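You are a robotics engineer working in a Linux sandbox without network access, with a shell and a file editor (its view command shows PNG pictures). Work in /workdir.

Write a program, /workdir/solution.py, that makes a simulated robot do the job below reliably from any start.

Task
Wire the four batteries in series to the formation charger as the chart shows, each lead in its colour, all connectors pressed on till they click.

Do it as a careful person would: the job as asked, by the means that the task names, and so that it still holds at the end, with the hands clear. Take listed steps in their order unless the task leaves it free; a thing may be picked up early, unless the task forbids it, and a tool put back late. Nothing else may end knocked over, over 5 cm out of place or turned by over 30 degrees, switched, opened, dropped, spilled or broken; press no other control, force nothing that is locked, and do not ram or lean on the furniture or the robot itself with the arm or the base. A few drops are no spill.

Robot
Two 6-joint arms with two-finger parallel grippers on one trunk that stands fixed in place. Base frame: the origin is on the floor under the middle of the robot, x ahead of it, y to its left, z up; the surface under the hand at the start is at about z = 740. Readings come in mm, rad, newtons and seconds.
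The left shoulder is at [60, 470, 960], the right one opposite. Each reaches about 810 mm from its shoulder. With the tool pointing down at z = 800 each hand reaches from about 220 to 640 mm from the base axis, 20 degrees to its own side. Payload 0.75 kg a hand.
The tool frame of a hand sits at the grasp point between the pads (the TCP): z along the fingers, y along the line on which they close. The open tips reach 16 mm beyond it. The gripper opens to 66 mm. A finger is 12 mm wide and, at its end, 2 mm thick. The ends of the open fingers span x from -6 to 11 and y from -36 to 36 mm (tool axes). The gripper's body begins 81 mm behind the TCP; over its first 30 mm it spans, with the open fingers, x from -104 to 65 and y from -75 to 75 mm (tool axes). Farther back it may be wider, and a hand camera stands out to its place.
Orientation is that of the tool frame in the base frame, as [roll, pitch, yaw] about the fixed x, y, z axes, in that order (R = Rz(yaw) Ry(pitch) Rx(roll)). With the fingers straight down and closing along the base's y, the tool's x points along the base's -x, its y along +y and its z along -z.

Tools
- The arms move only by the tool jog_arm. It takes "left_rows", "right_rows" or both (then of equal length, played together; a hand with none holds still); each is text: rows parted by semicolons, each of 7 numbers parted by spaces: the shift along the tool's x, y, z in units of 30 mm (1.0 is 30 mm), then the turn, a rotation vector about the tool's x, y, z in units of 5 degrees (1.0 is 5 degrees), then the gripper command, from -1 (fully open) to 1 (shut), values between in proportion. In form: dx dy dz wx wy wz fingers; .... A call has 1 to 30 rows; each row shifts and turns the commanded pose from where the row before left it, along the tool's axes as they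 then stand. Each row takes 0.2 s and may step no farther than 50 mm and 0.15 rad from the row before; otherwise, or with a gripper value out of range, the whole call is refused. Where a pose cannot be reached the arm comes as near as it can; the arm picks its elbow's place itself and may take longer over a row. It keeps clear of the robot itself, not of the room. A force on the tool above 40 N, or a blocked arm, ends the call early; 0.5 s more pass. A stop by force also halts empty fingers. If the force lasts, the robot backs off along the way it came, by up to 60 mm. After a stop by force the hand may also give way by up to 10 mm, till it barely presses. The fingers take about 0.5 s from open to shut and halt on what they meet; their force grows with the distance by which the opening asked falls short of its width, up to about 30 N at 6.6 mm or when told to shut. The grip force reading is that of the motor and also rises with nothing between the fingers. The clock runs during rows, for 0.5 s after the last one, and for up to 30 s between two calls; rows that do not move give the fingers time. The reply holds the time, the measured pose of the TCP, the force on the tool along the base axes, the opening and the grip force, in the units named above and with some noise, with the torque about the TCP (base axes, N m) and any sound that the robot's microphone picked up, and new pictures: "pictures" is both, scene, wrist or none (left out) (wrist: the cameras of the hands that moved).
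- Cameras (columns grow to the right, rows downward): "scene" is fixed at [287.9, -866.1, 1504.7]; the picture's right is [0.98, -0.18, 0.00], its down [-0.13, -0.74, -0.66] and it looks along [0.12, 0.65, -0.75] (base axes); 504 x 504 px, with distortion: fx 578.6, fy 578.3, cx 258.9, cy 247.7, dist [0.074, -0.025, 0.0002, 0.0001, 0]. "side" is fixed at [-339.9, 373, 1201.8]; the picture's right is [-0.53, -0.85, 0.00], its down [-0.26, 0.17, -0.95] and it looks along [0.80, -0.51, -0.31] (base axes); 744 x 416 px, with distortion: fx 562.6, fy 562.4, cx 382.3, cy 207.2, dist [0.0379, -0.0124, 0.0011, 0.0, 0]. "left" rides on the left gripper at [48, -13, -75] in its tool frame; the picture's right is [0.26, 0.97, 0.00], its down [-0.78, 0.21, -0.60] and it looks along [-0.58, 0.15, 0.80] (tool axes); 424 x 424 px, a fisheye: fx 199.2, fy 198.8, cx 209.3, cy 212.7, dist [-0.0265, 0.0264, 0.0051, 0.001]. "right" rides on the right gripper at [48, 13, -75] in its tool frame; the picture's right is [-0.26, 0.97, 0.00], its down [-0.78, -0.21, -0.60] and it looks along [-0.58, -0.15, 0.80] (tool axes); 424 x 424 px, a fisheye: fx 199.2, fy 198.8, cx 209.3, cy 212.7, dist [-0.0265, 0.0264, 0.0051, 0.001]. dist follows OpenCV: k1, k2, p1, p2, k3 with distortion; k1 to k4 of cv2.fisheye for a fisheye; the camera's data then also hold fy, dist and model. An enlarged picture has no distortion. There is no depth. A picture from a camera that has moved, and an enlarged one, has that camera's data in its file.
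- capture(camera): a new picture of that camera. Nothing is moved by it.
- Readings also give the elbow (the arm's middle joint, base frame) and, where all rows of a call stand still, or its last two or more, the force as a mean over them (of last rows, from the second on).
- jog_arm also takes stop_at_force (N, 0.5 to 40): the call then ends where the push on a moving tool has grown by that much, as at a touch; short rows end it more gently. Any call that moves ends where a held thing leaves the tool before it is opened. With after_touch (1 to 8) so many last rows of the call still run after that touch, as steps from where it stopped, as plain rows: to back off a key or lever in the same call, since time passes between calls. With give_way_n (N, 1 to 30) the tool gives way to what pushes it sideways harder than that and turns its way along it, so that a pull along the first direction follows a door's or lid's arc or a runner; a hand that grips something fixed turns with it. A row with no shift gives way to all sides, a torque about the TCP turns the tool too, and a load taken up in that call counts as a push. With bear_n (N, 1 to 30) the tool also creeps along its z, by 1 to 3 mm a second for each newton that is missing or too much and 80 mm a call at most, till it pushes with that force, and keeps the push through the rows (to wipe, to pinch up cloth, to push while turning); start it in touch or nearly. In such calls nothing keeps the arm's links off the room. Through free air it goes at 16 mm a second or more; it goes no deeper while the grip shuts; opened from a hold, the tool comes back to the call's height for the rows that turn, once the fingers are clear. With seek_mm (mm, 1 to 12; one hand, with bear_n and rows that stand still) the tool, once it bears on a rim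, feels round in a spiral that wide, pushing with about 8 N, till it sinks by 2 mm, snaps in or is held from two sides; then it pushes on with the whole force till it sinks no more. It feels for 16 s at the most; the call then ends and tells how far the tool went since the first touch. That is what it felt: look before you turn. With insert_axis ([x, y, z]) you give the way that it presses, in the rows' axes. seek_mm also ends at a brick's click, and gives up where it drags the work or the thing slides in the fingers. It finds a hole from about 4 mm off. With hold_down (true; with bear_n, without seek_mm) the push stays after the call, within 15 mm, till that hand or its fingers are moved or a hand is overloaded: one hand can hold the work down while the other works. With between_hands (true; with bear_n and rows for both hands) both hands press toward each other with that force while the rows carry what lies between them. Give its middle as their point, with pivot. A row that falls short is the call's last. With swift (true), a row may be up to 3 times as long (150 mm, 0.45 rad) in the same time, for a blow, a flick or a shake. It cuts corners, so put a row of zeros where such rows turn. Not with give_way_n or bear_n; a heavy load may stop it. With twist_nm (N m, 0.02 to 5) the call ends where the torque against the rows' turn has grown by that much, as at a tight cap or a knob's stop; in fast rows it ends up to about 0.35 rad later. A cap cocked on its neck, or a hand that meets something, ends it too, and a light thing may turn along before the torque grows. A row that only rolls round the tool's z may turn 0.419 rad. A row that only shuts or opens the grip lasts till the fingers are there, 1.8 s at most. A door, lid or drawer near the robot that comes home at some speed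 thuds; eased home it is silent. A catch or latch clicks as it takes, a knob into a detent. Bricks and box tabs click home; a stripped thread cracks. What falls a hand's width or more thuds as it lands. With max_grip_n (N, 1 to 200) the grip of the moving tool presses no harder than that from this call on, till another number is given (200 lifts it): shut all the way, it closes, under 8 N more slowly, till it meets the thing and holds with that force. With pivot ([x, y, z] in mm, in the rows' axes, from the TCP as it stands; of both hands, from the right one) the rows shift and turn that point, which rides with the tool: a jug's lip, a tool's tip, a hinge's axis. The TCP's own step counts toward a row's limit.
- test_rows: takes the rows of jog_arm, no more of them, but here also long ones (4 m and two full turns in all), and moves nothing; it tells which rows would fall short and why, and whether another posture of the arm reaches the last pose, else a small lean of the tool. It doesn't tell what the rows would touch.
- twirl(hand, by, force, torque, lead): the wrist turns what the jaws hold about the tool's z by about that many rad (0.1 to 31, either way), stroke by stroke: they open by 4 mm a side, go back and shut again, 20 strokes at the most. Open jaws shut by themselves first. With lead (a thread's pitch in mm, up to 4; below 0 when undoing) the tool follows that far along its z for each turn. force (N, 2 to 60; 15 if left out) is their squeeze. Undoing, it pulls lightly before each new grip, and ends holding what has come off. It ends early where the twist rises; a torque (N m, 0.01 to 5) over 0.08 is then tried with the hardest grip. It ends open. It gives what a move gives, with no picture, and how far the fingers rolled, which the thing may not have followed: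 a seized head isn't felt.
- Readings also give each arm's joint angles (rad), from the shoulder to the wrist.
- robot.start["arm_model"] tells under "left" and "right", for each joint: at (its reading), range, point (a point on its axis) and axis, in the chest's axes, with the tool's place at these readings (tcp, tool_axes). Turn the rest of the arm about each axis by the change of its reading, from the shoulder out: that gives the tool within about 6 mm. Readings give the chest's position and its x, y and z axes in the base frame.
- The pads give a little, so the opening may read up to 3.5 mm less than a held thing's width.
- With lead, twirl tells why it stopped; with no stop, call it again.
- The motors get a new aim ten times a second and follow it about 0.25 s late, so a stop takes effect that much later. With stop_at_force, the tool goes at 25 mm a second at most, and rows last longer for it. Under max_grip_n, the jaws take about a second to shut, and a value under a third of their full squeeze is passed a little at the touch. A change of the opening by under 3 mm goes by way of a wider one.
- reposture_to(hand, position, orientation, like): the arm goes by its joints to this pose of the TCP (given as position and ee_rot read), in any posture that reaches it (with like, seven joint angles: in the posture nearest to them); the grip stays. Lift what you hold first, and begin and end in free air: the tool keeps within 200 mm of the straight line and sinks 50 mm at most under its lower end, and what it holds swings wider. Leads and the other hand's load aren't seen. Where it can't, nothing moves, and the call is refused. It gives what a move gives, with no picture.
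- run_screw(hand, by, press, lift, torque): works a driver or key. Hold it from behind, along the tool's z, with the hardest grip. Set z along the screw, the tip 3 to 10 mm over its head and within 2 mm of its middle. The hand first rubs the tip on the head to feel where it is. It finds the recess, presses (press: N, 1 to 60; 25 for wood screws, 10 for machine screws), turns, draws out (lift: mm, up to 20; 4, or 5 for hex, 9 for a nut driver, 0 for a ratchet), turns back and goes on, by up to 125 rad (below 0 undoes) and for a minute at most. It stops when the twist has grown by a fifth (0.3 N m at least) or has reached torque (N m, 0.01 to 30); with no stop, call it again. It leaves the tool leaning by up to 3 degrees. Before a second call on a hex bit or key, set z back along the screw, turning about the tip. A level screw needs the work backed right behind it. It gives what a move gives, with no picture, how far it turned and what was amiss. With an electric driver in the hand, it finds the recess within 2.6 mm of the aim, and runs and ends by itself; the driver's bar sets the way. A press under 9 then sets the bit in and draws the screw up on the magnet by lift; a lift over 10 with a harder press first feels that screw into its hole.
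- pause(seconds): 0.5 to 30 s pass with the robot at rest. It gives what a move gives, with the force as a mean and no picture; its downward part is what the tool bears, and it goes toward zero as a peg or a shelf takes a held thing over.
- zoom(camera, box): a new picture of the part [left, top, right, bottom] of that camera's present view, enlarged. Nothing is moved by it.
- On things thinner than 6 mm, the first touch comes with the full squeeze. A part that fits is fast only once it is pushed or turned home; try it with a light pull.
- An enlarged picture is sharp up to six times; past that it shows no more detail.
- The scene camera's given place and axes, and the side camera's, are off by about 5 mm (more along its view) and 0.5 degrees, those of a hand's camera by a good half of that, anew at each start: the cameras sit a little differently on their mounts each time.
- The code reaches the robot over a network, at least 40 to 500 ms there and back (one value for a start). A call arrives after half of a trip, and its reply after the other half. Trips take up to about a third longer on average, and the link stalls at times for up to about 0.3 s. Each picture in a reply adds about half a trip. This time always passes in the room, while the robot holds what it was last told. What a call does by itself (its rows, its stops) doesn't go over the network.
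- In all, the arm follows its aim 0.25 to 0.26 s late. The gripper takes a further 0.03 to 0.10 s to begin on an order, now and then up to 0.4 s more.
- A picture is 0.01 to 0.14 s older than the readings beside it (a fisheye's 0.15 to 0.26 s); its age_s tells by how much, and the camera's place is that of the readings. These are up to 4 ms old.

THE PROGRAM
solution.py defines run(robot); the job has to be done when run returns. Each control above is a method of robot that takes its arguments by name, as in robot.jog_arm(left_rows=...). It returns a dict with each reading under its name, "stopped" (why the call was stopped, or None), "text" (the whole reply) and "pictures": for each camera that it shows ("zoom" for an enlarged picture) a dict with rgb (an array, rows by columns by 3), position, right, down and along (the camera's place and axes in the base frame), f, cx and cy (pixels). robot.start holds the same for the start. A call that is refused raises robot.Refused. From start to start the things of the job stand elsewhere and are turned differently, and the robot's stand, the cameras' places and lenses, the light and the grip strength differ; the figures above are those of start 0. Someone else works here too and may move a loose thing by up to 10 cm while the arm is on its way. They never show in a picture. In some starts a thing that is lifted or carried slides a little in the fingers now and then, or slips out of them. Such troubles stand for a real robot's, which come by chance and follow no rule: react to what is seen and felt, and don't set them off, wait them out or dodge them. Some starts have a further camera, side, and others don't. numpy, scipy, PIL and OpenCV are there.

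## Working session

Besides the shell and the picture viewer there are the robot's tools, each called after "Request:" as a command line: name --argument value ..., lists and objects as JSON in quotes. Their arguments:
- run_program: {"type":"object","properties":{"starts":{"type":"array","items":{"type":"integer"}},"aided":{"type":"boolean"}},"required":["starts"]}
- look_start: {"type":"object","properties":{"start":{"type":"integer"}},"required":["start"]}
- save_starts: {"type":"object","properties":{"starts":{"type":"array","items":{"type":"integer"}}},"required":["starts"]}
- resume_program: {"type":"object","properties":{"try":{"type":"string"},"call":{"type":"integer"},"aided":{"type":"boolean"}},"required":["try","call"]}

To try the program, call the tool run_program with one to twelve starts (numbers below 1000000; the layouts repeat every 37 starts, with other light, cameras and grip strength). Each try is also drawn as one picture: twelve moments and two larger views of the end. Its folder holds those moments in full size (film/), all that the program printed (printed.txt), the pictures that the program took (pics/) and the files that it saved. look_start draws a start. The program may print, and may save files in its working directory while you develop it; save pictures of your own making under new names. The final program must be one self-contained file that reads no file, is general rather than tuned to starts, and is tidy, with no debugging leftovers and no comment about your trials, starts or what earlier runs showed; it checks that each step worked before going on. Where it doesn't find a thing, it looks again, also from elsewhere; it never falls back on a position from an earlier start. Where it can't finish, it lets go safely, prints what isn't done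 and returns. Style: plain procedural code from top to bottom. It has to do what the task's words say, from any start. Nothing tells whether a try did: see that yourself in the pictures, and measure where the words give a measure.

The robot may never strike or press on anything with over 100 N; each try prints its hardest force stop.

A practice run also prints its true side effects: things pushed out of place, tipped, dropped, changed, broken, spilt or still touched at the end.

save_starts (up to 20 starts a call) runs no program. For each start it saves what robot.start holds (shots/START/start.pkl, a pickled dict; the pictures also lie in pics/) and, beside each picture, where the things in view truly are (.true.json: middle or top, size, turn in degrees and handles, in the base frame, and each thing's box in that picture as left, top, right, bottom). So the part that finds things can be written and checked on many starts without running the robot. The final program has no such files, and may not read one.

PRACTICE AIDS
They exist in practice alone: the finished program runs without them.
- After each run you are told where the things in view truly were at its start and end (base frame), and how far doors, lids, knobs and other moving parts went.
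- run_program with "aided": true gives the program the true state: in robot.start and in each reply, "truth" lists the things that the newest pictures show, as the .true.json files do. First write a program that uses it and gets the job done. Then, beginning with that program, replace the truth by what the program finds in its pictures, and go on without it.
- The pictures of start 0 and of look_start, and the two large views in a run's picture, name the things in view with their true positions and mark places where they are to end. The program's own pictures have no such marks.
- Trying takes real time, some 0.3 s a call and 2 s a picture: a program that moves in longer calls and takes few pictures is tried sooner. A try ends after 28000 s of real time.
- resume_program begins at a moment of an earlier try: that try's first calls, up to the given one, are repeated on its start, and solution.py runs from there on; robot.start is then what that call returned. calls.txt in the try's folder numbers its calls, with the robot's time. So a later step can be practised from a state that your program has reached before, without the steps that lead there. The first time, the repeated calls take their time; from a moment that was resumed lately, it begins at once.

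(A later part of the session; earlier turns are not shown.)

```bash
cd /workdir; cat src/c_see.py
```

```text
# ---------------------------------------------------------------- seeing

def ramp(value, low, high):
    return np.clip((value - low) / (high - low), 0, 1)


def hand_mask(view):
    """The pixels that show the hand itself, or lie outside the fisheye's circle."""
    hand = np.zeros(view.rgb.shape[:2], np.uint8)
    local = place(inverse(view.pose) @ view.tool, finger_points(view.width, 0.8)).reshape(2, len(FINGER_DEPTHS), 6, 3)
    for finger in local:
        for part in zip(finger, finger[1:]):
            if np.vstack(part)[:, 2].min() > 1:
                cv2.fillConvexPoly(hand, cv2.convexHull(np.clip(pixels(view, np.vstack(part)), -9000, 9000).round().astype(np.int32)), 255)
    if view.fisheye is not None:
        v, u = np.indices(hand.shape)
        hand[(np.hypot(u - view.middle[0], v - view.middle[1]) > 1.02 * view.focal[0]) | (v > view.middle[1] + 0.7 * view.focal[1])] = 255
    return hand


def classify(view):
    """Adds maps to a picture: of the hand, of what lies behind each pixel, and from 0 to 255 of the colours."""
    origin, uv = view.pose[:3, 3], np.indices(view.rgb.shape[:2])[::-1].transpose(1, 2, 0)
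    view.hand = hand_mask(view)
    view.reach = np.minimum(fixture_range(origin, rays(view, uv)), 5000).astype(np.float32)
    ground = place(inverse(world.fixture), on_level(view, uv, TABLE))[..., :2]
    bare = (view.reach == 5000) & np.all((ground > BENCH[0]) & (ground < BENCH[1]), -1)
    view.bare = 255 * cv2.erode(bare.astype(np.uint8), np.ones((3, 3)))
    rgb = view.rgb.astype(np.float32)
    smooth = cv2.GaussianBlur(rgb, (0, 0), 1.2)
    table = smooth[bare & (view.hand == 0) & (ground[..., 0] < 220)]
    if len(table) > 3000:
        view.arm.table_colour = np.median(table[table[:, 1] >= np.percentile(table[:, 1], 55)], axis=0)
    r, g, b = np.moveaxis((rgb if view.fisheye is not None else smooth) / view.arm.table_colour, 2, 0)
    tint = np.moveaxis(smooth / view.arm.table_colour, 2, 0)
    greenness = tint[1] - (tint[0] + tint[2]) / 2
    glare = ramp(greenness / (tint[1] + 0.02), -0.06, -0.11) * ramp(tint[1], 0.85, 0.72) * (abs(tint[0] - tint[2]) < 0.15 * tint[1])
    maps = {'red': ramp((r - g) / (r + g + 0.1), 0.14, 0.36), 'blue': ramp((b - r) / (b + r + 0.1), 0.08, 0.26),
            'black': np.maximum(glare, ramp(np.maximum(g + 2.5 * np.clip(greenness, -0.06, 0.03), np.maximum(r, b) - 0.15), 0.72, 0.42)),
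            'table': (abs(tint[0] - tint[1]) < 0.08 * tint[1]) & (abs(tint[2] - tint[1]) < 0.08 * tint[1]) & (g > 0.6),
            'chart': (greenness < -0.08 * tint[1]) & (g > 0.7) & (abs(r - b) < 0.25)}
    view.maps = {name: (255.0 * value).astype(np.uint8) for name, value in maps.items()}
    return view


def sample(image, uv, outside=0):
    """The image's values at these pixels."""
    flat = np.clip(uv, -99, 9999).reshape(-1, 2).astype(np.float32)
    parts = [cv2.remap(image, flat[None, k:k + 30000], None, cv2.INTER_LINEAR, borderValue=outside)[0] for k in range(0, len(flat), 30000)]
    return np.concatenate(parts).reshape(uv.shape[:-1] + image.shape[2:])


def fixture_range(origin, directions):
    """How far rays run before they meet the tray, the batteries or the charger."""
    start, way = place(inverse(world.fixture), origin), directions @ world.fixture[:3, :3] + 1e-9
    reach = np.full(way.shape[:-1], np.inf)
    for low, high in BLOCKS:
        a, b = (low - start) / way, (high - start) / way
        enter, leave = np.minimum(a, b).max(-1), np.maximum(a, b).min(-1)
        reach = np.where((enter < leave) & (enter > 0), np.minimum(reach, enter), reach)
    return reach


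def sightings(view, points):
    """For each point its pixel and distance, whether nothing hides it, and whether bare table lies behind it."""
    local = (points - view.pose[:3, 3]) @ view.pose[:3, :3]
    uv, distance = pixels(view, local), norm(local)
    visible = (sample(view.hand, uv, 255) < 20) & (sample(view.reach, uv) > distance) & (local[..., 2] > 0.3 * distance)
    return uv, distance, visible, sample(view.bare, uv) > 200


def spot_connectors(views, colour, points):
    """The points round which every view shows a lump of this colour as thick as a connector."""
    pro, contra, clear, total = np.zeros((4, len(points)))
    for view in views:
        uv, distance, visible, bare = sightings(view, points)
        mask = ((view.maps[colour] > 110) | (view.hand > 0)).astype(np.uint8)
        size = (sample(cv2.distanceTransform(mask, cv2.DIST_L2, 5), uv) + 0.3) * distance / view.focal[0]
        visible &= distance < 2.3 * view.focal[0]
        pro += visible & (size >= 6.5)
        contra += visible & (size < 4.5)
        clear += visible & bare & (size >= 6.5) & (size < 17)
        total += visible * np.minimum(size, 11)
    score = np.where((pro >= 2) & (clear >= 1) & (contra <= 0.2 * pro), total / np.maximum(pro + contra, 1) + 0.2 * np.minimum(clear, 5), 0)
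    found = []
    while score.max(initial=0) > 0:
        near = norm(points - points[score.argmax()])
        found.append(points[(near < 8) & (score > score.max() - 1)].mean(0))
        score[near < 19] = 0
    return found


def evidence(views, colour, middle, radius, step):
    """Rays round `middle`, how much of the colour each shows, and how much that counts."""
    a, b = combinations(*[np.arange(-radius, radius + 0.1, step)] * 2)
    disc = np.column_stack([a, b])[np.hypot(a, b) <= radius]
    parts = []
    for view in views:
        origin = view.pose[:3, 3]
        across = unit(np.cross(middle - origin, view.pose[:3, 1]))
        points = middle + disc @ np.array([across, unit(np.cross(across, middle - origin))])
        uv, distance, visible, bare = sightings(view, points + 8 * unit(origin - points))
        shown = sample(view.maps[colour], uv) / 255
        weight = np.where(bare | (colour == 'red'), 1 - 0.35 * shown, 1 - shown) * min(1, 1.2 * view.focal[0] / distance.mean())
        parts.append(np.column_stack([np.broadcast_to(origin, points.shape), unit(points - origin), shown, weight])[visible & (weight > 0.05)])
    parts = np.vstack(parts + [np.zeros((0, 8))])
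    for other in world.loose:
        if 17 < norm(other.middle - middle) < 110:
            parts = parts[cylinder_outline(Record(origin=parts[:, :3], way=parts[:, 3:6]), other.middle, other.pose[:3, 2], RADIUS, HEIGHT) > 1.5]
    return Record(origin=parts[:, :3], way=parts[:, 3:6], shown=parts[:, 6], weight=parts[:, 7], step=step)


def cylinder_outline(seen, middle, axis, radius, length):
    """How far each ray passes outside a cylinder's outline."""
    offset = seen.origin - middle
    offset = offset - seen.way * np.einsum('ij,ij->i', offset, seen.way)[:, None]
    cosine = abs(seen.way @ axis)[:, None]
    sine = np.sqrt(np.maximum(1 - cosine ** 2, 1e-8))
    along = abs(offset @ axis)[:, None] / sine
    across = np.sqrt(np.maximum(np.einsum('ij,ij->i', offset, offset)[:, None] - along ** 2, 0))
    angle = np.linspace(0, np.pi / 2, 7)
    support = length / 2 * sine * np.sin(angle) + radius * np.sqrt(np.cos(angle) ** 2 + (cosine * np.sin(angle)) ** 2)
    return (across * np.cos(angle) + along * np.sin(angle) - support).max(1)


def misfit(seen, T, softness, boot=True):
    """The weighted differences between a connector at the pose T and what the rays show."""
    outside = cylinder_outline(seen, place(T, (0, 0, HEIGHT / 2)), T[:3, 2], RADIUS - 0.2, HEIGHT - 0.2)
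    if boot:
        outside = np.minimum(outside, cylinder_outline(seen, place(T, (BOOT_END - 5, 0, BOOT_LEVEL)), T[:3, 0], BOOT_RADIUS, 10))
    return (0.5 - 0.5 * np.tanh(outside / softness) - seen.shown) * seen.weight * seen.step


def refine(seen, T, softness, boot, prior):
    """The pose near T that fits best, and its cost; `prior` gives further residuals for a pose."""
    centre = pose((0, 0, HEIGHT / 2))

    def moved(x):
        return T @ centre @ nudge(x * (1, 1, 1, 0.07, 0.07, 0.07)) @ inverse(centre)

    fit = least_squares(lambda x: np.concatenate([misfit(seen, moved(x), softness, boot), prior(moved(x)), 0.03 * x]),
                        np.zeros(6), max_nfev=14, ftol=1e-4, xtol=1e-3)
    return moved(fit.x), 2 * fit.cost


def on_table(T):
    """A residual that draws a connector's lowest point to the table, as long as it is near."""
    lowest = place(T, (0, 0, HEIGHT / 2))[2] - HEIGHT / 2 * abs(T[2, 2]) - RADIUS * np.sqrt(max(1 - T[2, 2] ** 2, 0) + 1e-4)
    return [3 * np.arctan((lowest - TABLE) / 2)]


def fit_connector(views, colour, middle):
    """The pose of the connector near `middle`, whether it stands, lies or leans."""
    seen = evidence(views, colour, middle, 28, 2.0)
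    if len(seen.shown) < 300:
        return None
    lying = [pose((*middle[:2], max(TABLE + RADIUS, middle[2] - 3)), turn(2, heading) @ turn(1, np.pi / 2)) for heading in np.radians([0, 45, 90, 135])]
    starts = [T @ pose((0, 0, -HEIGHT / 2)) for T in lying + [pose((*middle[:2], max(TABLE + HEIGHT / 2, middle[2])))]]
    T = min((refine(seen, T, 1.8, False, on_table) for T in starts), key=lambda fit: fit[1])[0]
    seen = evidence(views, colour, place(T, (0, 0, HEIGHT / 2)), 26, 1.0)
    T = refine(seen, T, 0.8, False, on_table)[0]
    fits = []
    for end in (T, T @ pose((0, 0, HEIGHT), turn(0, np.pi))):
        rolled = [end @ pose(R=turn(2, angle)) for angle in np.radians(np.arange(0, 360, 12))]
        fits.append(refine(seen, min(rolled, key=lambda T: np.sum(misfit(seen, T, 0.8) ** 2)), 0.6, True, on_table))
    (T, cost), (other, other_cost) = sorted(fits, key=lambda fit: fit[1] + 60 * (fit[0][2, 2] < -0.7))
    return Record(colour=colour, pose=T, middle=place(T, (0, 0, HEIGHT / 2)), margin=abs(other_cost - cost), flaw=flaw(seen, T),
                  partner=None, cable=None)


def flaw(seen, T):
    """The share of a connector's inside that isn't its colour, plus that of a band round it that is."""
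    outside = cylinder_outline(seen, place(T, (0, 0, HEIGHT / 2)), T[:3, 2], RADIUS, HEIGHT)
    inner, band = outside < -1.2, (outside > 1.2) & (outside < 5)
    if inner.sum() * seen.step ** 2 < 150 or band.sum() * seen.step ** 2 < 80:
        return 9.0
    return 4 * np.average(1 - seen.shown[inner], weights=seen.weight[inner]) + np.average(seen.shown[band], weights=seen.weight[band])


def cable_doubt(views, colour, points):
    """From 0 to 1, how much the pictures speak against a cable at each of these points."""
    against, count = 0.1, 0.4
    for view in views:
        uv, distance, visible, bare = sightings(view, points)
        doubt = ramp(sample(view.gaps, uv) * distance / view.focal[0], 0.3, 3.5)
        weight = visible * np.minimum(1, (1.3 * view.focal[0] / distance) ** 2) * np.where(bare | (colour == 'red'), 1, doubt)
        against, count = against + weight * doubt, count + weight
    return np.where(np.minimum(points[:, 2] - TABLE, fixture_distance(points)) < 0.5, 3.0, against / count)


def trace_cables(views, colour, ends):
    """The cable that fits the pictures best between any two of these connectors: its cost and its course, by pair."""
    for view in views:
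        view.gaps = cv2.distanceTransform((view.maps[colour] < 70).astype(np.uint8), cv2.DIST_L2, 5)
    angle = np.radians(np.arange(0, 360, 15))
    rings = [place(end.pose, turn(2, angle) @ (CABLE_ROOT, 0, BOOT_LEVEL)) for end in ends]
    ring_costs = [4 * cable_doubt(views, colour, ring) + 0.6 * (1 - np.cos(angle)) for ring in rings]
    bend, around = (np.append(v, 0) for v in combinations([0.13, 0.3, 0.6], np.radians(np.arange(0, 360, 60))))
    steps, cables = 27, {}
    for first, ring in enumerate(rings):
        root, heading, rise = combinations(np.argsort(ring_costs[first])[:8], np.radians(np.arange(0, 360, 20)), np.radians(np.arange(-60, 90, 20)))
        course, way, cost = ring[root, None], (turn(2, heading) @ turn(1, -rise))[:, :, 0], ring_costs[first][root]
        for count in range(1, steps + 2):
            across, spin = unit(np.cross(way, UP) + 1e-6), (around + count)[:, None, None]
            ways = (np.cos(bend)[:, None, None] * way
                    + np.sin(bend)[:, None, None] * (np.cos(spin) * across + np.sin(spin) * np.cross(across, way))).reshape(-1, 3)
            parents = np.tile(np.arange(len(way)), len(bend))
            points = course[parents, -1] + CABLE_LENGTH / steps * ways
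            inside = np.min([norm(points - end.middle) for end in ends], axis=0) < 13
            costs = cost[parents] + np.repeat(1.6 * bend ** 2, len(way)) + cable_doubt(views, colour, points) + 0.2 * inside
            order = np.argsort(costs)[:5000]
            keep = order[np.sort(np.unique(np.round(np.hstack([points / 4, ways * 1.6])[order]), axis=0, return_index=True)[1])[:600]]
            course, way, cost = np.concatenate([course[parents[keep]], points[keep, None]], 1), ways[keep], costs[keep]
            for second in range(len(ends)) if count >= steps - 1 else ():
                total = cost + (0.25 * np.maximum(norm(course[:, -1, None] - rings[second]) - 4, 0) + ring_costs[second]).min(1)
                pair = min(first, second), max(first, second)
                if second != first and total.min() < cables.get(pair, (np.inf,))[0]:
                    cables[pair] = total.min(), course[total.argmin()]
    return cables


def pairings(members, singles):
    """All ways to split these into pairs, with up to so many left single."""
    if not members:
        return [[]]
    ways = pairings(members[1:], singles - 1) if singles else []
    return ways + [[(members[0], other)] + rest for other in members[1:] for rest in pairings([m for m in members[1:] if m != other], singles)]


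def find_chart(views):
    """Finds the chart's foot: a straight border with table before it and white board behind it."""
    x, y = np.arange(100, 420, 4.0), np.arange(-400, 500, 4.0)
    ground = place(world.fixture, np.column_stack(combinations(x, y, [TABLE])))
    board, table, count = np.zeros((3, len(ground)))
    for view in views:
        uv, _, visible, _ = sightings(view, ground)
        board += visible * sample(view.maps['chart'], uv) / 255
        table += visible * sample(view.maps['table'], uv) / 255
        count += visible
    board, table = ((v / np.maximum(count, 1)).reshape(len(x), len(y)).astype(np.float32) for v in (board, table))
    cx, cy, angle = combinations(np.arange(120, 330, 4.0), np.arange(-150, 250, 10.0), np.radians(np.arange(-30, 31, 2)))
    feet = pose(np.column_stack([cx, cy, 0 * cx]), turn(2, angle))
    score = 0
    for image, depth in ((board, 7), (table, -7)):
        points = place(feet, [(depth, along, 0) for along in range(-200, 201, 20)])
        score = score + sample(image, (points[..., 1::-1] - (y[0], x[0])) / 4).mean(1)
    if score.max() > 1.1:
        world.chart, world.chart_width = world.fixture @ feet[score.argmax()], 235.0


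def best_vantage(arm, target, distances, cost):
    q, sight = vantage_points(arm, target, distances)
    if not len(q):
        return None, np.inf
    costs = cost(sight) + 0.06 * abs(q[:, 3]) + 0.05 * abs(q - joints(arm)).max(1)
    return q[costs.argmin()], costs.min()


def survey(lookouts):
    """Pictures from above of these places of the table, each by the arm that is better placed."""
    views, targets = [], [place(world.fixture, (x, y, TABLE)) for x, y in lookouts]
    plans = []
    for target in targets:
        options = [(arm, *best_vantage(arm, target, [240, 290], lambda sight: sight[:, 2])) for arm in world.arms]
        plans.append(min(options, key=lambda option: option[2] + 0.0003 * norm(target - option[0].shoulder)))
    for arm, q, _ in sorted(plans, key=lambda plan: (plan[0].parked, plan[0].name)):
        make_way(arm)
        arm.opening = FULL_OPENING
        if q is not None and travel(arm, q):
            views.append(classify(capture(arm)))
    return views


def find_connectors(views, colour, count, heights):
    """Adds up to so many connectors of a colour, with their middles at about these heights, to the loose ones."""
    points = np.vstack([shifted_to(bench_spots(3, 6), height) for height in heights])
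    gaps = fixture_distance(points + 3 * UP)
    points = points[(room_distance(points + 3 * UP, posts=False) > 8) & ((points[:, 2] < TABLE + HEIGHT / 2) | (gaps < 50))]
    others = [other for other in world.loose if other.colour != colour]
    found = [Record(pose=pose(spot - HEIGHT / 2 * UP), middle=spot, flaw=9.0) for spot in spot_connectors(views, colour, points)[:count + 4]]
    for second_round in (False, True):
        for k, rough in enumerate(found):
            world.loose = others + found
            if not second_round or sum(norm(other.middle - rough.middle) < 55 for other in found) > 1:
                found[k] = fit_connector(views, colour, rough.middle) or rough
        fits, found = sorted(found, key=lambda fit: fit.flaw), []
        for fit in fits:
            if fit.flaw < (1.6 if second_round else 3.0) and all(norm(fit.middle - other.middle) > 18 for other in found):
                found.append(fit)
    world.loose = others + found[:count]
    return found[:count]


def inspect(arm, target, count=3):
    """Enlarged pictures of `target` from directions that differ, if possible with bare table behind it."""
    q, sight = vantage_points(arm, target, [150, 190], room=22)
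    cameras = place(forward(arm, q), arm.mount[:3, 3])
    hidden = np.zeros(len(q))
    for offset in ((18, 0, 0), (-18, 0, 0), (0, 18, 0), (0, -18, 0), (0, 0, 18)):
        blocked = fixture_range(cameras, unit(target + offset - cameras))
        hidden += np.where(blocked < norm(target - cameras), 1.0, 0.25 * np.isfinite(blocked))
    views, used = [], []
    while len(used) < count and len(q):
        apart = np.min([norm(sight - other) for other in used], axis=0) if used else -sight[:, 2]
        k = np.argmin(0.4 * hidden - np.minimum(apart, 0.85 if used else 1) + 0.1 * abs(q[:, 3]) + 0.08 * abs(q - joints(arm)).max(1))
        used.append(sight[k])
        if travel(arm, q[k], 30):
            views.append(close_up(arm, target, 48))
    return views


def examine(arm, connector):
    """Improves a connector's pose from close by; tells whether it is still there."""
    make_way(arm)
    arm.opening = FULL_OPENING
    fit = fit_connector(inspect(arm, connector.middle), connector.colour, connector.middle)
    if fit is None or fit.flaw > 1.3 or norm(fit.middle - connector.middle) > 14:
        return False
    connector.pose, connector.middle, connector.flaw, connector.margin = fit.pose, fit.middle, fit.flaw, fit.margin
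    return True


def last_look(arm, connector):
    """The pose of the connector before the fingers, or None if it is gone."""
    seen = evidence([close_up(arm, connector.middle, 34)], connector.colour, connector.middle, 26, 0.8)
    if len(seen.shown) < 300:
        return connector.pose
    start = inverse(connector.pose)

    def prior(T):
        return np.append(1.5 * (place(T, (0, 0, HEIGHT / 2)) - connector.middle), 60 * Rotation.from_matrix((start @ T)[:3, :3]).as_rotvec())

    T = refine(seen, connector.pose, 0.6, True, prior)[0]
    moved = norm(place(T, (0, 0, HEIGHT / 2)) - connector.middle) > 4
    return None if moved or max(1.8, connector.flaw + 1) < flaw(seen, T) < 9 else T


def look_in_hand(arm, colour, held):
    """The held connector's pose in the tool's frame."""
    now = tool(arm)
    middle = place(now @ held, (0, 0, HEIGHT / 2))
    seen = evidence([close_up(arm, middle, 32)], colour, middle, 28, 0.7)
    pinch = (0, 0, (PINCH - held[:3, 3]) @ held[:3, 2])

    def prior(T):
        local = inverse(now) @ T
        slid = place(local, pinch) - place(held, pinch)
        spin = Rotation.from_matrix(held[:3, :3].T @ local[:3, :3]).as_rotvec()
        return np.concatenate([[3 * slid[1], 150 * local[1, 2]], 2 * np.arctan(slid[::2] / 2), np.arctan(spin / 0.15)])

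    fits = []
    for slide, pivot in ((0, 0), (0, 0.4), (0, -0.4), (5, 0), (-5, 0)):
        start = now @ pose(PINCH, turn(1, pivot)) @ pose(-PINCH) @ held @ pose((0, 0, slide))
        fits.append(refine(seen, refine(seen, start, 1.2, True, prior)[0], 0.4, True, prior))
    T = min(fits, key=lambda fit: fit[1])[0]
    return centred(inverse(now) @ T) if flaw(seen, T) < 1.5 else held
```

```bash
cd /workdir; cat src/d_plan.py src/e_act.py
```

```text
# ---------------------------------------------------------------- planning

def sweep_distance(points):
    """How far points, given in the tool's frame, are from the room that the fingers sweep as they shut on a connector."""
    depth, x, y = 16 - points[..., 2], points[..., 0], abs(points[..., 1])
    out = np.stack([-depth, 0.95 * np.maximum(-2.2 - 0.32 * depth - x, x - 8 - 0.18 * depth),
                    np.maximum(RADIUS + 0.08 * depth - y, 0.93 * (y - PICK_OPENING / 2 - 2.3 - 0.38 * depth))], -1)
    return norm(np.maximum(out, 0)) + np.minimum(out.max(-1), 0)


def boot_gap(G):
    """The gap between the fingers and the boot, for tool poses in a connector's frame."""
    return sweep_distance(place(inverse(G), [(x, 0, BOOT_LEVEL) for x in (12, 16, 20)])).min(-1) - BOOT_RADIUS


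def grasp_pose(around, lean, level):
    """The tool's pose in a connector's frame: the fingers close across it at this level, and lean from its axis."""
    R = turn(2, around) @ turn(1, lean) @ DOWN
    return pose(np.asarray(level)[..., None] * UP - R @ PINCH, R)


def grasps():
    """All grasps, by their turn about the connector and by their kind, and what each costs by itself."""
    leans = np.radians([12, 24, 35, 44, 51, 57, 63, 70, 80, 90, 100, 112, 125, 140, 160])
    lean, level = combinations(np.concatenate([[0], leans, -leans, [np.pi]]), [5.5, 8, 11, 14, TOP_PINCH])
    G = grasp_pose(HEADINGS[:, None], lean, level)
    cost = shortfall(boot_gap(G), 4.0, 0.3) * np.where(level == TOP_PINCH, 0.3, 1) + 0.2 * np.minimum((level - 11) / 5, 1.8) ** 2
    return Record(poses=G, lean=lean, level=level, cost=cost, direct=abs(lean) < 1.6)


def shortfall(gap, ample, least):
    """No cost for an ample gap, a cost of 1 for the least one, and no way with less."""
    return np.where(gap >= least, ramp(gap, ample, least) ** 2, np.inf)


def posture_cost(arm, T, way_off, post=None, spare=None):
    """What it costs to hold the tool at these poses and to leave them along these shifts."""
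    shape, T, way_off = T.shape[:-2], T.reshape(-1, 4, 4), np.broadcast_to(way_off, T.shape[:-2] + (3,)).reshape(-1, 3)
    q, off = solve(arm, T), solve(arm, shifted(T, way_off))
    cost = 0.6 * shortfall(np.minimum(slack(arm, q), slack(arm, off) + 0.04), 0.25, 0.03) + 0.1 * q[:, 3] ** 2
    cost[~(abs(q - off).max(1) < 0.9)] = np.inf
    for test in (lambda good: shortfall(body_clearance(arm, q[good], post, spare), 16, 4),
                 lambda good: shortfall(finger_clearance(T[good], PICK_OPENING, post, spare), 4.5, 0.6),
                 lambda good: shortfall(body_clearance(arm, off[good], post, spare), 12, 4)):
        good = np.isfinite(cost)
        if good.any():
            cost[good] += test(good)
    return cost.reshape(shape), q.reshape(shape + (6,))


def pick_costs(arm, connector, kinds):
    """What each grasp costs on a connector where it is, and the joint angles for it."""
    T = connector.pose @ kinds.poses
    cost, q = np.where(T[..., 2, 2] < -0.45, kinds.cost, np.inf), np.zeros(T.shape[:2] + (6,))
    cost[place(T, finger_points(PICK_OPENING)[[1, 5, 61, 65]])[..., 2].min(-1) < TABLE + 0.6] = np.inf
    good = np.isfinite(cost)
    more, q[good] = posture_cost(arm, T[good], -50 * T[good][:, :3, 2], spare=connector)
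    cost[good] += more
    good = np.isfinite(cost)
    cables = np.vstack([np.zeros((1, 3))] + [other.cable for other in world.loose if other.cable is not None])
    cables = cables[(norm(cables - connector.middle) < 70) & (norm(cables - connector.middle) > 13)]
    gap = sweep_distance(place(inverse(T[good]), cables)).min(-1, initial=99) - CABLE_RADIUS
    cost[good] += 1.3 * ramp(gap, 4, -2) ** 2
    for failed in world.failed_grasps:
        cost[good] += 0.8 * np.exp(-(norm(T[good][:, :3, 3] - failed[:3, 3]) / 15) ** 2 - (norm(T[good][:, :3, :3] - failed[:3, :3]).max(-1) / 0.4) ** 2)
    return cost, q


def seat_pose(post, heading, level=SEAT):
    """The pose of a connector on a post, or above it."""
    return world.fixture @ pose((*POSTS[post], level), turn(2, heading))


def seat_costs(arm, post, G):
    """What it costs to plug with these grasps, by grasp and by the boot's heading, and the joint angles for it."""
    cost, q = posture_cost(arm, seat_pose(post, HEADINGS) @ G[:, None], 30 * UP, post)
    return cost + 0.3 * (np.arccos(np.clip(-G[:, 2, 2, None], -1, 1)) / 0.8) ** 2, q


def boot_costs(link, post, toward):
    """Prefers a boot that points off the batteries, and to the lead's other end while that lies on the table."""
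    cost = 0.12 * (1 - np.cos(HEADINGS - link.outward))
    if toward is not None:
        way = place(inverse(world.fixture), toward)[:2] - POSTS[post]
        cost = cost + 0.25 * (1 - np.cos(HEADINGS - np.arctan2(way[1], way[0])))
    return cost


def best_grasp(kinds, picks, seats, boots, moving):
    """The least cost of picking a connector and then plugging it or else moving it, the grasp for that, and whether it is plugged."""
    (pick, pick_q), (seat, seat_q), count = picks, seats, len(HEADINGS)
    boot = boots[(np.arange(count) - np.arange(count)[:, None]) % count]
    roll = np.nan_to_num(abs(pick_q[..., 5][:, kinds.direct, None] - seat_q[..., 5]))
    direct = np.full(pick.shape, np.inf)
    direct[:, kinds.direct] = (seat + boot[:, None] + 0.05 * roll).min(2)
    total = pick + np.minimum(direct, moving + 3 * np.isinf(seat.min()) + 0.4 * (abs(kinds.lean) - 1.3) ** 2)
    index = np.unravel_index(total.argmin(), pick.shape)
    return total[index], kinds.poses[index], pick[index] + direct[index] <= total[index]


def cable_needed(anchor, points):
    """The length of the shortest line from `anchor` to each point that passes over the batteries and the charger."""
    line = anchor + np.linspace(0, 1, 30)[:, None] * (points[:, None] - anchor)
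    local, ground = place(inverse(world.fixture), line), np.zeros(line.shape[:2])
    for low, high in BLOCKS:
        ground = np.maximum(ground, np.all((local[..., :2] > low[:2]) & (local[..., :2] < high[:2]), -1) * (high[2] + 4.0))
    line[..., 2] = np.maximum(line[..., 2], ground)
    return (norm(line - anchor) + norm(line - points[:, None])).max(1)


def bench_spots(step, margin):
    """A grid of points at the height of a lying connector's middle."""
    x, y = (np.arange(low + margin, high - margin, step) for low, high in zip(*BENCH))
    return place(world.fixture, np.column_stack(combinations(x, y, [TABLE + RADIUS])))


def spot_costs(spots):
    """What speaks against a connector lying at these spots: walls, other connectors and the table's edges near by."""
    local = place(inverse(world.fixture), spots)[..., :2]
    edge = np.minimum(local - BENCH[0], BENCH[1] - local).min(-1)
    walls = np.minimum(fixture_distance(spots), room_distance(shifted_to(spots, 800), posts=False) * 1.5)
    return 2.5 * ramp(walls, 70, 0) ** 2 + 1.5 * ramp(edge, 65, 15) ** 2


def landing(partner, post):
    """Where a lead's other end comes to lie when this one is carried to `post`."""
    top = place(seat_pose(post, 0), (0, 0, 45))
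    way = partner + np.linspace(0, 1, 60)[:, None] * (shifted_to(top, partner[2]) - partner)
    return way[np.argmax(np.append(cable_needed(top, way)[:-1] < CABLE_LENGTH + 5, True))]


def open_spots(here, anchor, count):
    """Spots on the table with room round them, near `here` and within the cable's length of `anchor`, and what each costs."""
    spots = bench_spots(10, 25)
    spots = spots[(norm(spots - anchor) < CABLE_LENGTH + 100) & (room_distance(spots + 20 * UP) > 25)]
    stretch = np.maximum(cable_needed(anchor, spots) - CABLE_LENGTH - 5, 0)
    cost = spot_costs(spots) + 2 * ramp(loose_distance(spots), 55, 10) ** 2 + 0.001 * norm(spots - here) + 0.06 * stretch
    for earlier in world.set_down:
        cost = cost + 0.5 * ramp(norm(spots - earlier), 50, 20)
    chosen = []
    for _ in range(count):
        chosen.append(np.argmin(cost + 100 * (norm(spots[:, None] - spots[chosen]) < 32).any(1)))
    return spots[chosen], cost[chosen]


def prospects(arm, spots, post):
    """By spot and by the heading of its top, about what it would cost to plug a connector that lies there."""
    lean = np.radians([35, 44, 51, 57, 63, 70, 80, -35, -44, -51, -57, -63, -70, -80])
    G = grasp_pose(np.pi * (lean > 0), lean, TOP_PINCH + 0 * lean)
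    T = (pose(spots[:, None], turn(2, HEADINGS[::2]) @ turn(1, np.pi / 2)) @ pose((0, 0, -HEIGHT / 2)))[:, :, None] @ G
    cost = np.minimum((posture_cost(arm, T, -50 * T[..., :3, 2])[0] + seat_costs(arm, post, G)[0].min(1)).min(-1), 5)
    return sum(share * np.roll(cost, shift, 1) for shift, share in zip(range(-2, 3), (0.1, 0.25, 0.3, 0.25, 0.1)))


def resting_poses(arm, held, anchor, post):
    """Tool poses at which the held connector is just over the table and would lie well for plugging it on `post`; the best first."""
    spots, costs = open_spots(place(tool(arm) @ held, (0, 0, HEIGHT / 2)), anchor, 12)
    heading, tilt = combinations(HEADINGS[::2], np.radians(np.arange(-50, 51, 10)))
    R = turn(2, heading) @ turn(1, tilt) @ DOWN
    axis, boot = R @ held[:3, 2], R @ held[:3, 0]
    rise, facing = axis[:, 2], np.round(np.arctan2(axis[:, 1], axis[:, 0]) / HEADINGS[2]).astype(int)
    height = np.maximum(HEIGHT / 2 * abs(rise) + RADIUS * np.sqrt(1 - np.minimum(rise ** 2, 1)), BOOT_RADIUS - BOOT_END * boot[:, 2]) + 2
    own = np.interp(rise, [-1, -0.75, -0.1, 0.1, 0.9, 0.99], [4, 1.5, 0, 0, 1, 0]) + 0.3 * tilt ** 2
    poses = []
    for spot, cost, prospect in zip(spots, costs, prospects(arm, spots, post)):
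        T = pose(shifted_to(spot, TABLE) + height[:, None] * UP - R @ place(held, (0, 0, HEIGHT / 2)), R)
        total, q = posture_cost(arm, T, -50 * R[:, :, 2])
        total = (0.5 * total + cost + own + np.where(rise > 0.95, 0.6 * prospect.mean(), prospect[facing])
                 + 0.3 * (1 - boot @ unit(anchor - spot)) + 0.1 * np.nan_to_num(abs(q[:, 5] - joints(arm)[5])))
        poses += [(total[k], T[k]) for k in np.argsort(total)[:2] if np.isfinite(total[k])]
    return [T for _, T in sorted(poses, key=lambda item: item[0])]


# ---------------------------------------------------------------- handling

def holds(arm):
    return abs(world.reply[arm.name + '_width'] - 2 * RADIUS + 1) < 2.2


def centred(held):
    """A connector's pose in the tool's frame, as the shut fingers leave it."""
    axis = held[:3, 2]
    R = Rotation.from_rotvec(np.cross(axis, unit(axis * (1, 0, 1)))).as_matrix() @ held[:3, :3]
    pinched = place(held, (0, 0, (PINCH - held[:3, 3]) @ axis))
    return pose(pinched * (1, 0, 1) - R[:, 2] * ((PINCH - held[:3, 3]) @ axis), R)


def pick(arm, connector, grasp):
    """Takes a connector and lifts it; gives its pose in the tool's frame, or None."""
    goal = connector.pose @ grasp
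    stand_off = next((T for T in (shifted(goal @ pose((0, 0, -50)), rise * UP) for rise in (30, 15)) if slack(arm, solve(arm, T)) > 0), goal @ pose((0, 0, -50)))
    world.failed_grasps.append(goal)
    arm.opening = PICK_OPENING
    if not (travel(arm, solve(arm, stand_off), 25) and glide(arm, goal @ pose((0, 0, -50))) and glide(arm, goal @ pose((0, 0, -27)), rest=2)):
        return None
    seen = last_look(arm, connector)
    if seen is not None:
        goal = seen @ grasp
        settle(arm, goal @ pose((0, 0, -22)), PINCH, 1.0)
        glide(arm, goal @ pose((0, 0, -3)), 6)
        if norm(tool(arm)[:3, 3] - goal[:3, 3]) < 8 and settle(arm, goal, PINCH, 0.6) < 2:
            grip(arm, 0, 5)
            held = centred(inverse(tool(arm)) @ seen)
            if holds(arm) and glide(arm, shifted(tool(arm), 30 * UP), 8) and holds(arm):
                world.failed_grasps.pop()
                return held
    let_go(arm)
    return None


def let_go(arm):
    """Opens the fingers and draws the hand back."""
    grip(arm, PICK_OPENING, 4)
    start = tool(arm)
    for back, rise in ((50, 0), (35, 10), (20, 25), (0, 40)):
        if glide(arm, shifted(start @ pose((0, 0, -back)), rise * UP), 10):
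            break
    glide(arm, shifted(tool(arm), 30 * UP), 20)


def reach_with(arm, q, point, target):
    """Sets the first three of these joint angles so that a point of the tool comes to `target`."""
    q = q.copy()
    for _ in range(8):
        at = place(forward(arm, q), point)
        J = (place(forward(arm, q[:, None] + 1e-4 * np.eye(6)[:3]), point) - at[:, None]) / 1e-4
        step = np.linalg.solve(J @ np.swapaxes(J, 1, 2) + 50 * np.eye(3), J @ (target - at)[..., None])[..., 0]
        q[:, :3] = np.clip(q[:, :3] + np.clip(step, -0.3, 0.3), (JOINT_LOW + arm.offset)[:3], (JOINT_HIGH + arm.offset)[:3])
    return q


def load_clearance(arm, q, held, post=None):
    """The least gap between the room and the arm with the connector that it holds."""
    T = forward(arm, q)
    points = place(T @ held, [(0, 0, 6), (0, 0, 27)])
    load = np.minimum(room_distance(points, post), loose_distance(points)).min(-1) - 12
    return np.minimum(np.minimum(body_clearance(arm, q, post) - 4, finger_clearance(T, 2 * RADIUS, post)), load)


def carry(arm, held, goal, anchor, post=None, via=None):
    """Takes the held connector to the tool pose `goal`, low, clear of everything and within its cable's length of `anchor`."""
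    ends = np.array([joints(arm), solve(arm, goal)])
    point, part = place(held, (0, 0, HEIGHT / 2)), np.linspace(0, 1, 41)
    a, b = place(forward(arm, ends), point)
    paths = [(0.0, np.vstack([ends[:1], straight(arm, goal)]))] if via is None else []
    for height in (0, 800, 872, 886, 905, 930, 960):
        for penalty, detour in [(0.5, [])] if via is None else [(0.5, [via]), (3.5, [(via + b) / 2]), (6.5, [])]:
            corners = np.array([a] + [np.append(p[:2], max(height, min(a[2], b[2]), p[2] * (p is a or p is b))) for p in [a] + detour + [b]] + [b])
            marks = np.concatenate([[0], np.linspace(0.2, 0.85, len(corners) - 2), [1]])
            line = np.column_stack([np.interp(part, marks, column) for column in corners.T])
            for window in ((0.2, 0.85), (0.1, 0.5), (0.5, 0.85)):
                q = ends[0] + ramp(part, *window)[:, None] * (ends[1] - ends[0])
                q = np.vstack([reach_with(arm, q, point, line)[:-1], ends[1:]])
                paths.append((penalty + 0.03 * (line[:, 2].max() - max(a[2], b[2])), q))
    best = None
    for cost, q in paths:
        if slack(arm, q).min() > -0.08 and abs(np.diff(q, axis=0)).max() < 0.5 and (best is None or cost < best[0]):
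            gaps, line = load_clearance(arm, q, held, post), place(forward(arm, q), point)
            needed = np.minimum(12, np.minimum(gaps[0] + 0.15 * norm(line - a), gaps[-1] + 0.15 * norm(line - b)))
            stretch = cable_needed(anchor, line) if anchor is not None else np.zeros(1)
            cost += 2 * max((needed - gaps).max(), 0) + 0.5 * max(stretch.max() - max(stretch[0], stretch[-1], CABLE_LENGTH - 10), 0)
            if best is None or cost < best[0]:
                best = cost, q, gaps.min() - min(gaps[0], gaps[-1], 2)
    return best is not None and best[2] > -2 and follow(arm, best[1], 18.0, rest=2) and holds(arm)


def show_pose(arm, held, anchor, goal):
    """A tool pose, if possible on the way to `goal`, at which the hand's camera sees bare table behind the held connector."""
    now, point = tool(arm), place(held, (0, 0, HEIGHT / 2))
    here = place(now, point)
    x, y, z, pitch, roll, yaw = combinations(*[[0, -30, 30, -70, 70, -120, 120]] * 2, [790, 830, 880], [0, -0.4, 0.4], [0, -0.4, 0.4], [0, -0.7, 0.7])
    R, spots = turn(2, yaw) @ now[:3, :3] @ turn(1, pitch) @ turn(0, roll), np.column_stack([here[0] + x, here[1] + y, z])
    T = pose(spots - R @ point, R)
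    cameras, q = place(T, arm.mount[:3, 3]), solve(arm, T)
    stretch = np.maximum(cable_needed(anchor, spots) - max(CABLE_LENGTH - 15, cable_needed(anchor, here[None])[0]), 0)
    cost = 0.002 * (norm(spots - here) + norm(spots - goal)) + 0.25 * (abs(pitch) + abs(roll) + abs(yaw)) + 0.04 * stretch
    others = np.vstack([np.zeros((1, 3))] + [np.vstack([other.middle, *([] if other.cable is None else other.cable)]) for other in world.loose])
    for across in np.array([(0, 0, 0), (22, 0, 8), (-22, 0, -8), (0, 16, 0), (0, -16, 0)]):
        way = unit(place(T, point + across) - cameras)
        ground = cameras + way * ((TABLE + 5 - cameras[:, 2]) / np.minimum(way[:, 2], -1e-3))[:, None]
        local = place(inverse(world.fixture), ground)[:, :2]
        bare = np.isinf(fixture_range(cameras, way)) & np.all((local > BENCH[0]) & (local < (220, BENCH[1][1])), -1)
        cost += 0.6 * ~bare + 0.12 * (cKDTree(others).query(ground)[0] < 18)
    cost[slack(arm, q) < 0.05] = np.inf
    chosen = np.argsort(cost)[:400]
    cost = cost[chosen] + shortfall(np.nan_to_num(load_clearance(arm, q[chosen], held)), 14, 7)
    return T[chosen[cost.argmin()]] if np.isfinite(cost.min()) else now


def lower_on_post(arm, post, heading, held):
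    """Lets the held connector feel its way on to the post; gives the tool's pose on the seat, or None after lifting it off again."""
    seated, mouth, clicks = seat_pose(post, heading) @ inverse(held), held[:3, 3], world.clicks
    for height in (10, 6, 3):
        creep(arm, shifted(seated, (POST_TOP - SEAT + height) * UP), mouth)
    if settle(arm, shifted(seated, (POST_TOP - SEAT + 3) * UP), mouth, 1.6) < 4:
        lower = forward(arm, solve(arm, shifted(tool(arm), -5 * UP)) - arm.offset)
        axis = unit((inverse(forward(arm, arm.read)) @ lower)[:3, 3])
        note(world.robot.jog_arm(**{arm.name + '_rows': '0 0 0 0 0 0 1;0 0 0 0 0 0 1'}, bear_n=7, seek_mm=7, insert_axis=axis.tolist()))
        arm.aim, arm.way, arm.lead = arm.read, np.zeros(6), np.zeros(6)
        off = place(tool(arm), mouth) - place(seated, mouth)
        if world.clicks > clicks or (norm(off[:2]) < 6 and off[2] < 8):
            return shifted(seated, off * (1, 1, 0) * min(1, 2 / (norm(off[:2]) + 0.01)))
    for _ in range(6):
        if place(tool(arm), mouth)[2] < POST_TOP + 12:
            glide(arm, shifted(tool(arm), 7 * UP), 4)
    return None


def bear_down(arm, seated, forces):
    """Presses harder and harder till a click is heard or the tool sinks under its pose `seated`; tells whether it clicked."""
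    clicks = world.clicks
    for force in forces:
        depth = tool(arm)[2, 3] - seated[2, 3]
        if world.clicks > clicks or depth < -5:
            break
        if not follow(arm, [solve(arm, shifted(seated, (depth - 0.5) * UP))], rest=2, force=force):
            break
    follow(arm, [joints(arm)], force=0)
    return world.clicks > clicks


def press_top(arm, post):
    """Presses a connector that sits loose on its post home with the shut fingertips; tells whether it clicked."""
    G = grasp_pose(0, np.radians([0, 12, -12, 24, -24]), HEIGHT + 3.5)
    cost, q = seat_costs(arm, post, G)
    kind, heading = np.unravel_index((cost + 0.1 * np.nan_to_num(abs(q - joints(arm)).max(-1))).argmin(), cost.shape)
    seated, clicked = seat_pose(post, HEADINGS[heading]) @ G[kind], False
    arm.opening = 0
    if np.isfinite(cost.min()) and travel(arm, solve(arm, shifted(seated, 35 * UP)), 20):
        glide(arm, shifted(seated, 20 * UP), 8)
        settle(arm, shifted(seated, 14 * UP), PINCH, 1.0)
        glide(arm, shifted(seated, 2 * UP), 3, force=2)
        clicked = bear_down(arm, seated, (7, 12, 17, 22, 27, 31))
        glide(arm, shifted(tool(arm), 45 * UP), 12)
    return clicked


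def set_down(arm, held, anchor, post):
    """Puts the held connector on the table so that it can be plugged on `post` from there, and lets go."""
    for goal in resting_poses(arm, held, anchor, post)[:6] if holds(arm) else ():
        if carry(arm, held, shifted(goal, 18 * UP), anchor):
            glide(arm, shifted(goal, 4 * UP), 6)
            creep(arm, goal, PINCH)
            world.set_down.append(place(goal @ held, (0, 0, HEIGHT / 2)))
            break
        if not holds(arm):
            break
    let_go(arm)


def plug(arm, held, link, post, anchor):
    """Plugs the held connector on `post`; its lead's other end is at `anchor`."""
    second = any(name in world.plugged for name in link.posts)
    top = place(seat_pose(post, 0), (0, 0, 35))
    via = top + 75 * world.fixture[:3, :3] @ turn(2, link.outward)[:, 0] if second else None
    for attempt in range(4):
        if attempt:
            carry(arm, held, show_pose(arm, held, anchor, top), anchor)
            held = look_in_hand(arm, link.colour, held)
        cost, q = (value[0] for value in seat_costs(arm, post, inverse(held)[None]))
        cost = cost + boot_costs(link, post, None if second else anchor) + 0.05 * np.nan_to_num(abs(q[:, 5] - joints(arm)[5]))
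        heading, clicks = HEADINGS[cost.argmin()], world.clicks
        hover = seat_pose(post, heading, POST_TOP + 16) @ inverse(held)
        if np.isinf(cost.min()) or not carry(arm, held, hover, anchor if second else None, post, via):
            break
        seated = lower_on_post(arm, post, heading, held)
        if seated is not None:
            clicked = world.clicks > clicks or bear_down(arm, seated, (8, 12, 16, 19))
            world.plugged[post] = Record(colour=link.colour, pose=seat_pose(post, heading), middle=place(seat_pose(post, 0), (0, 0, HEIGHT / 2)))
            let_go(arm)
            if not (clicked or press_top(arm, post) or press_top(arm, post)):
                del world.plugged[post]
            return
        if not holds(arm):
            break
    set_down(arm, held, anchor, post)
```

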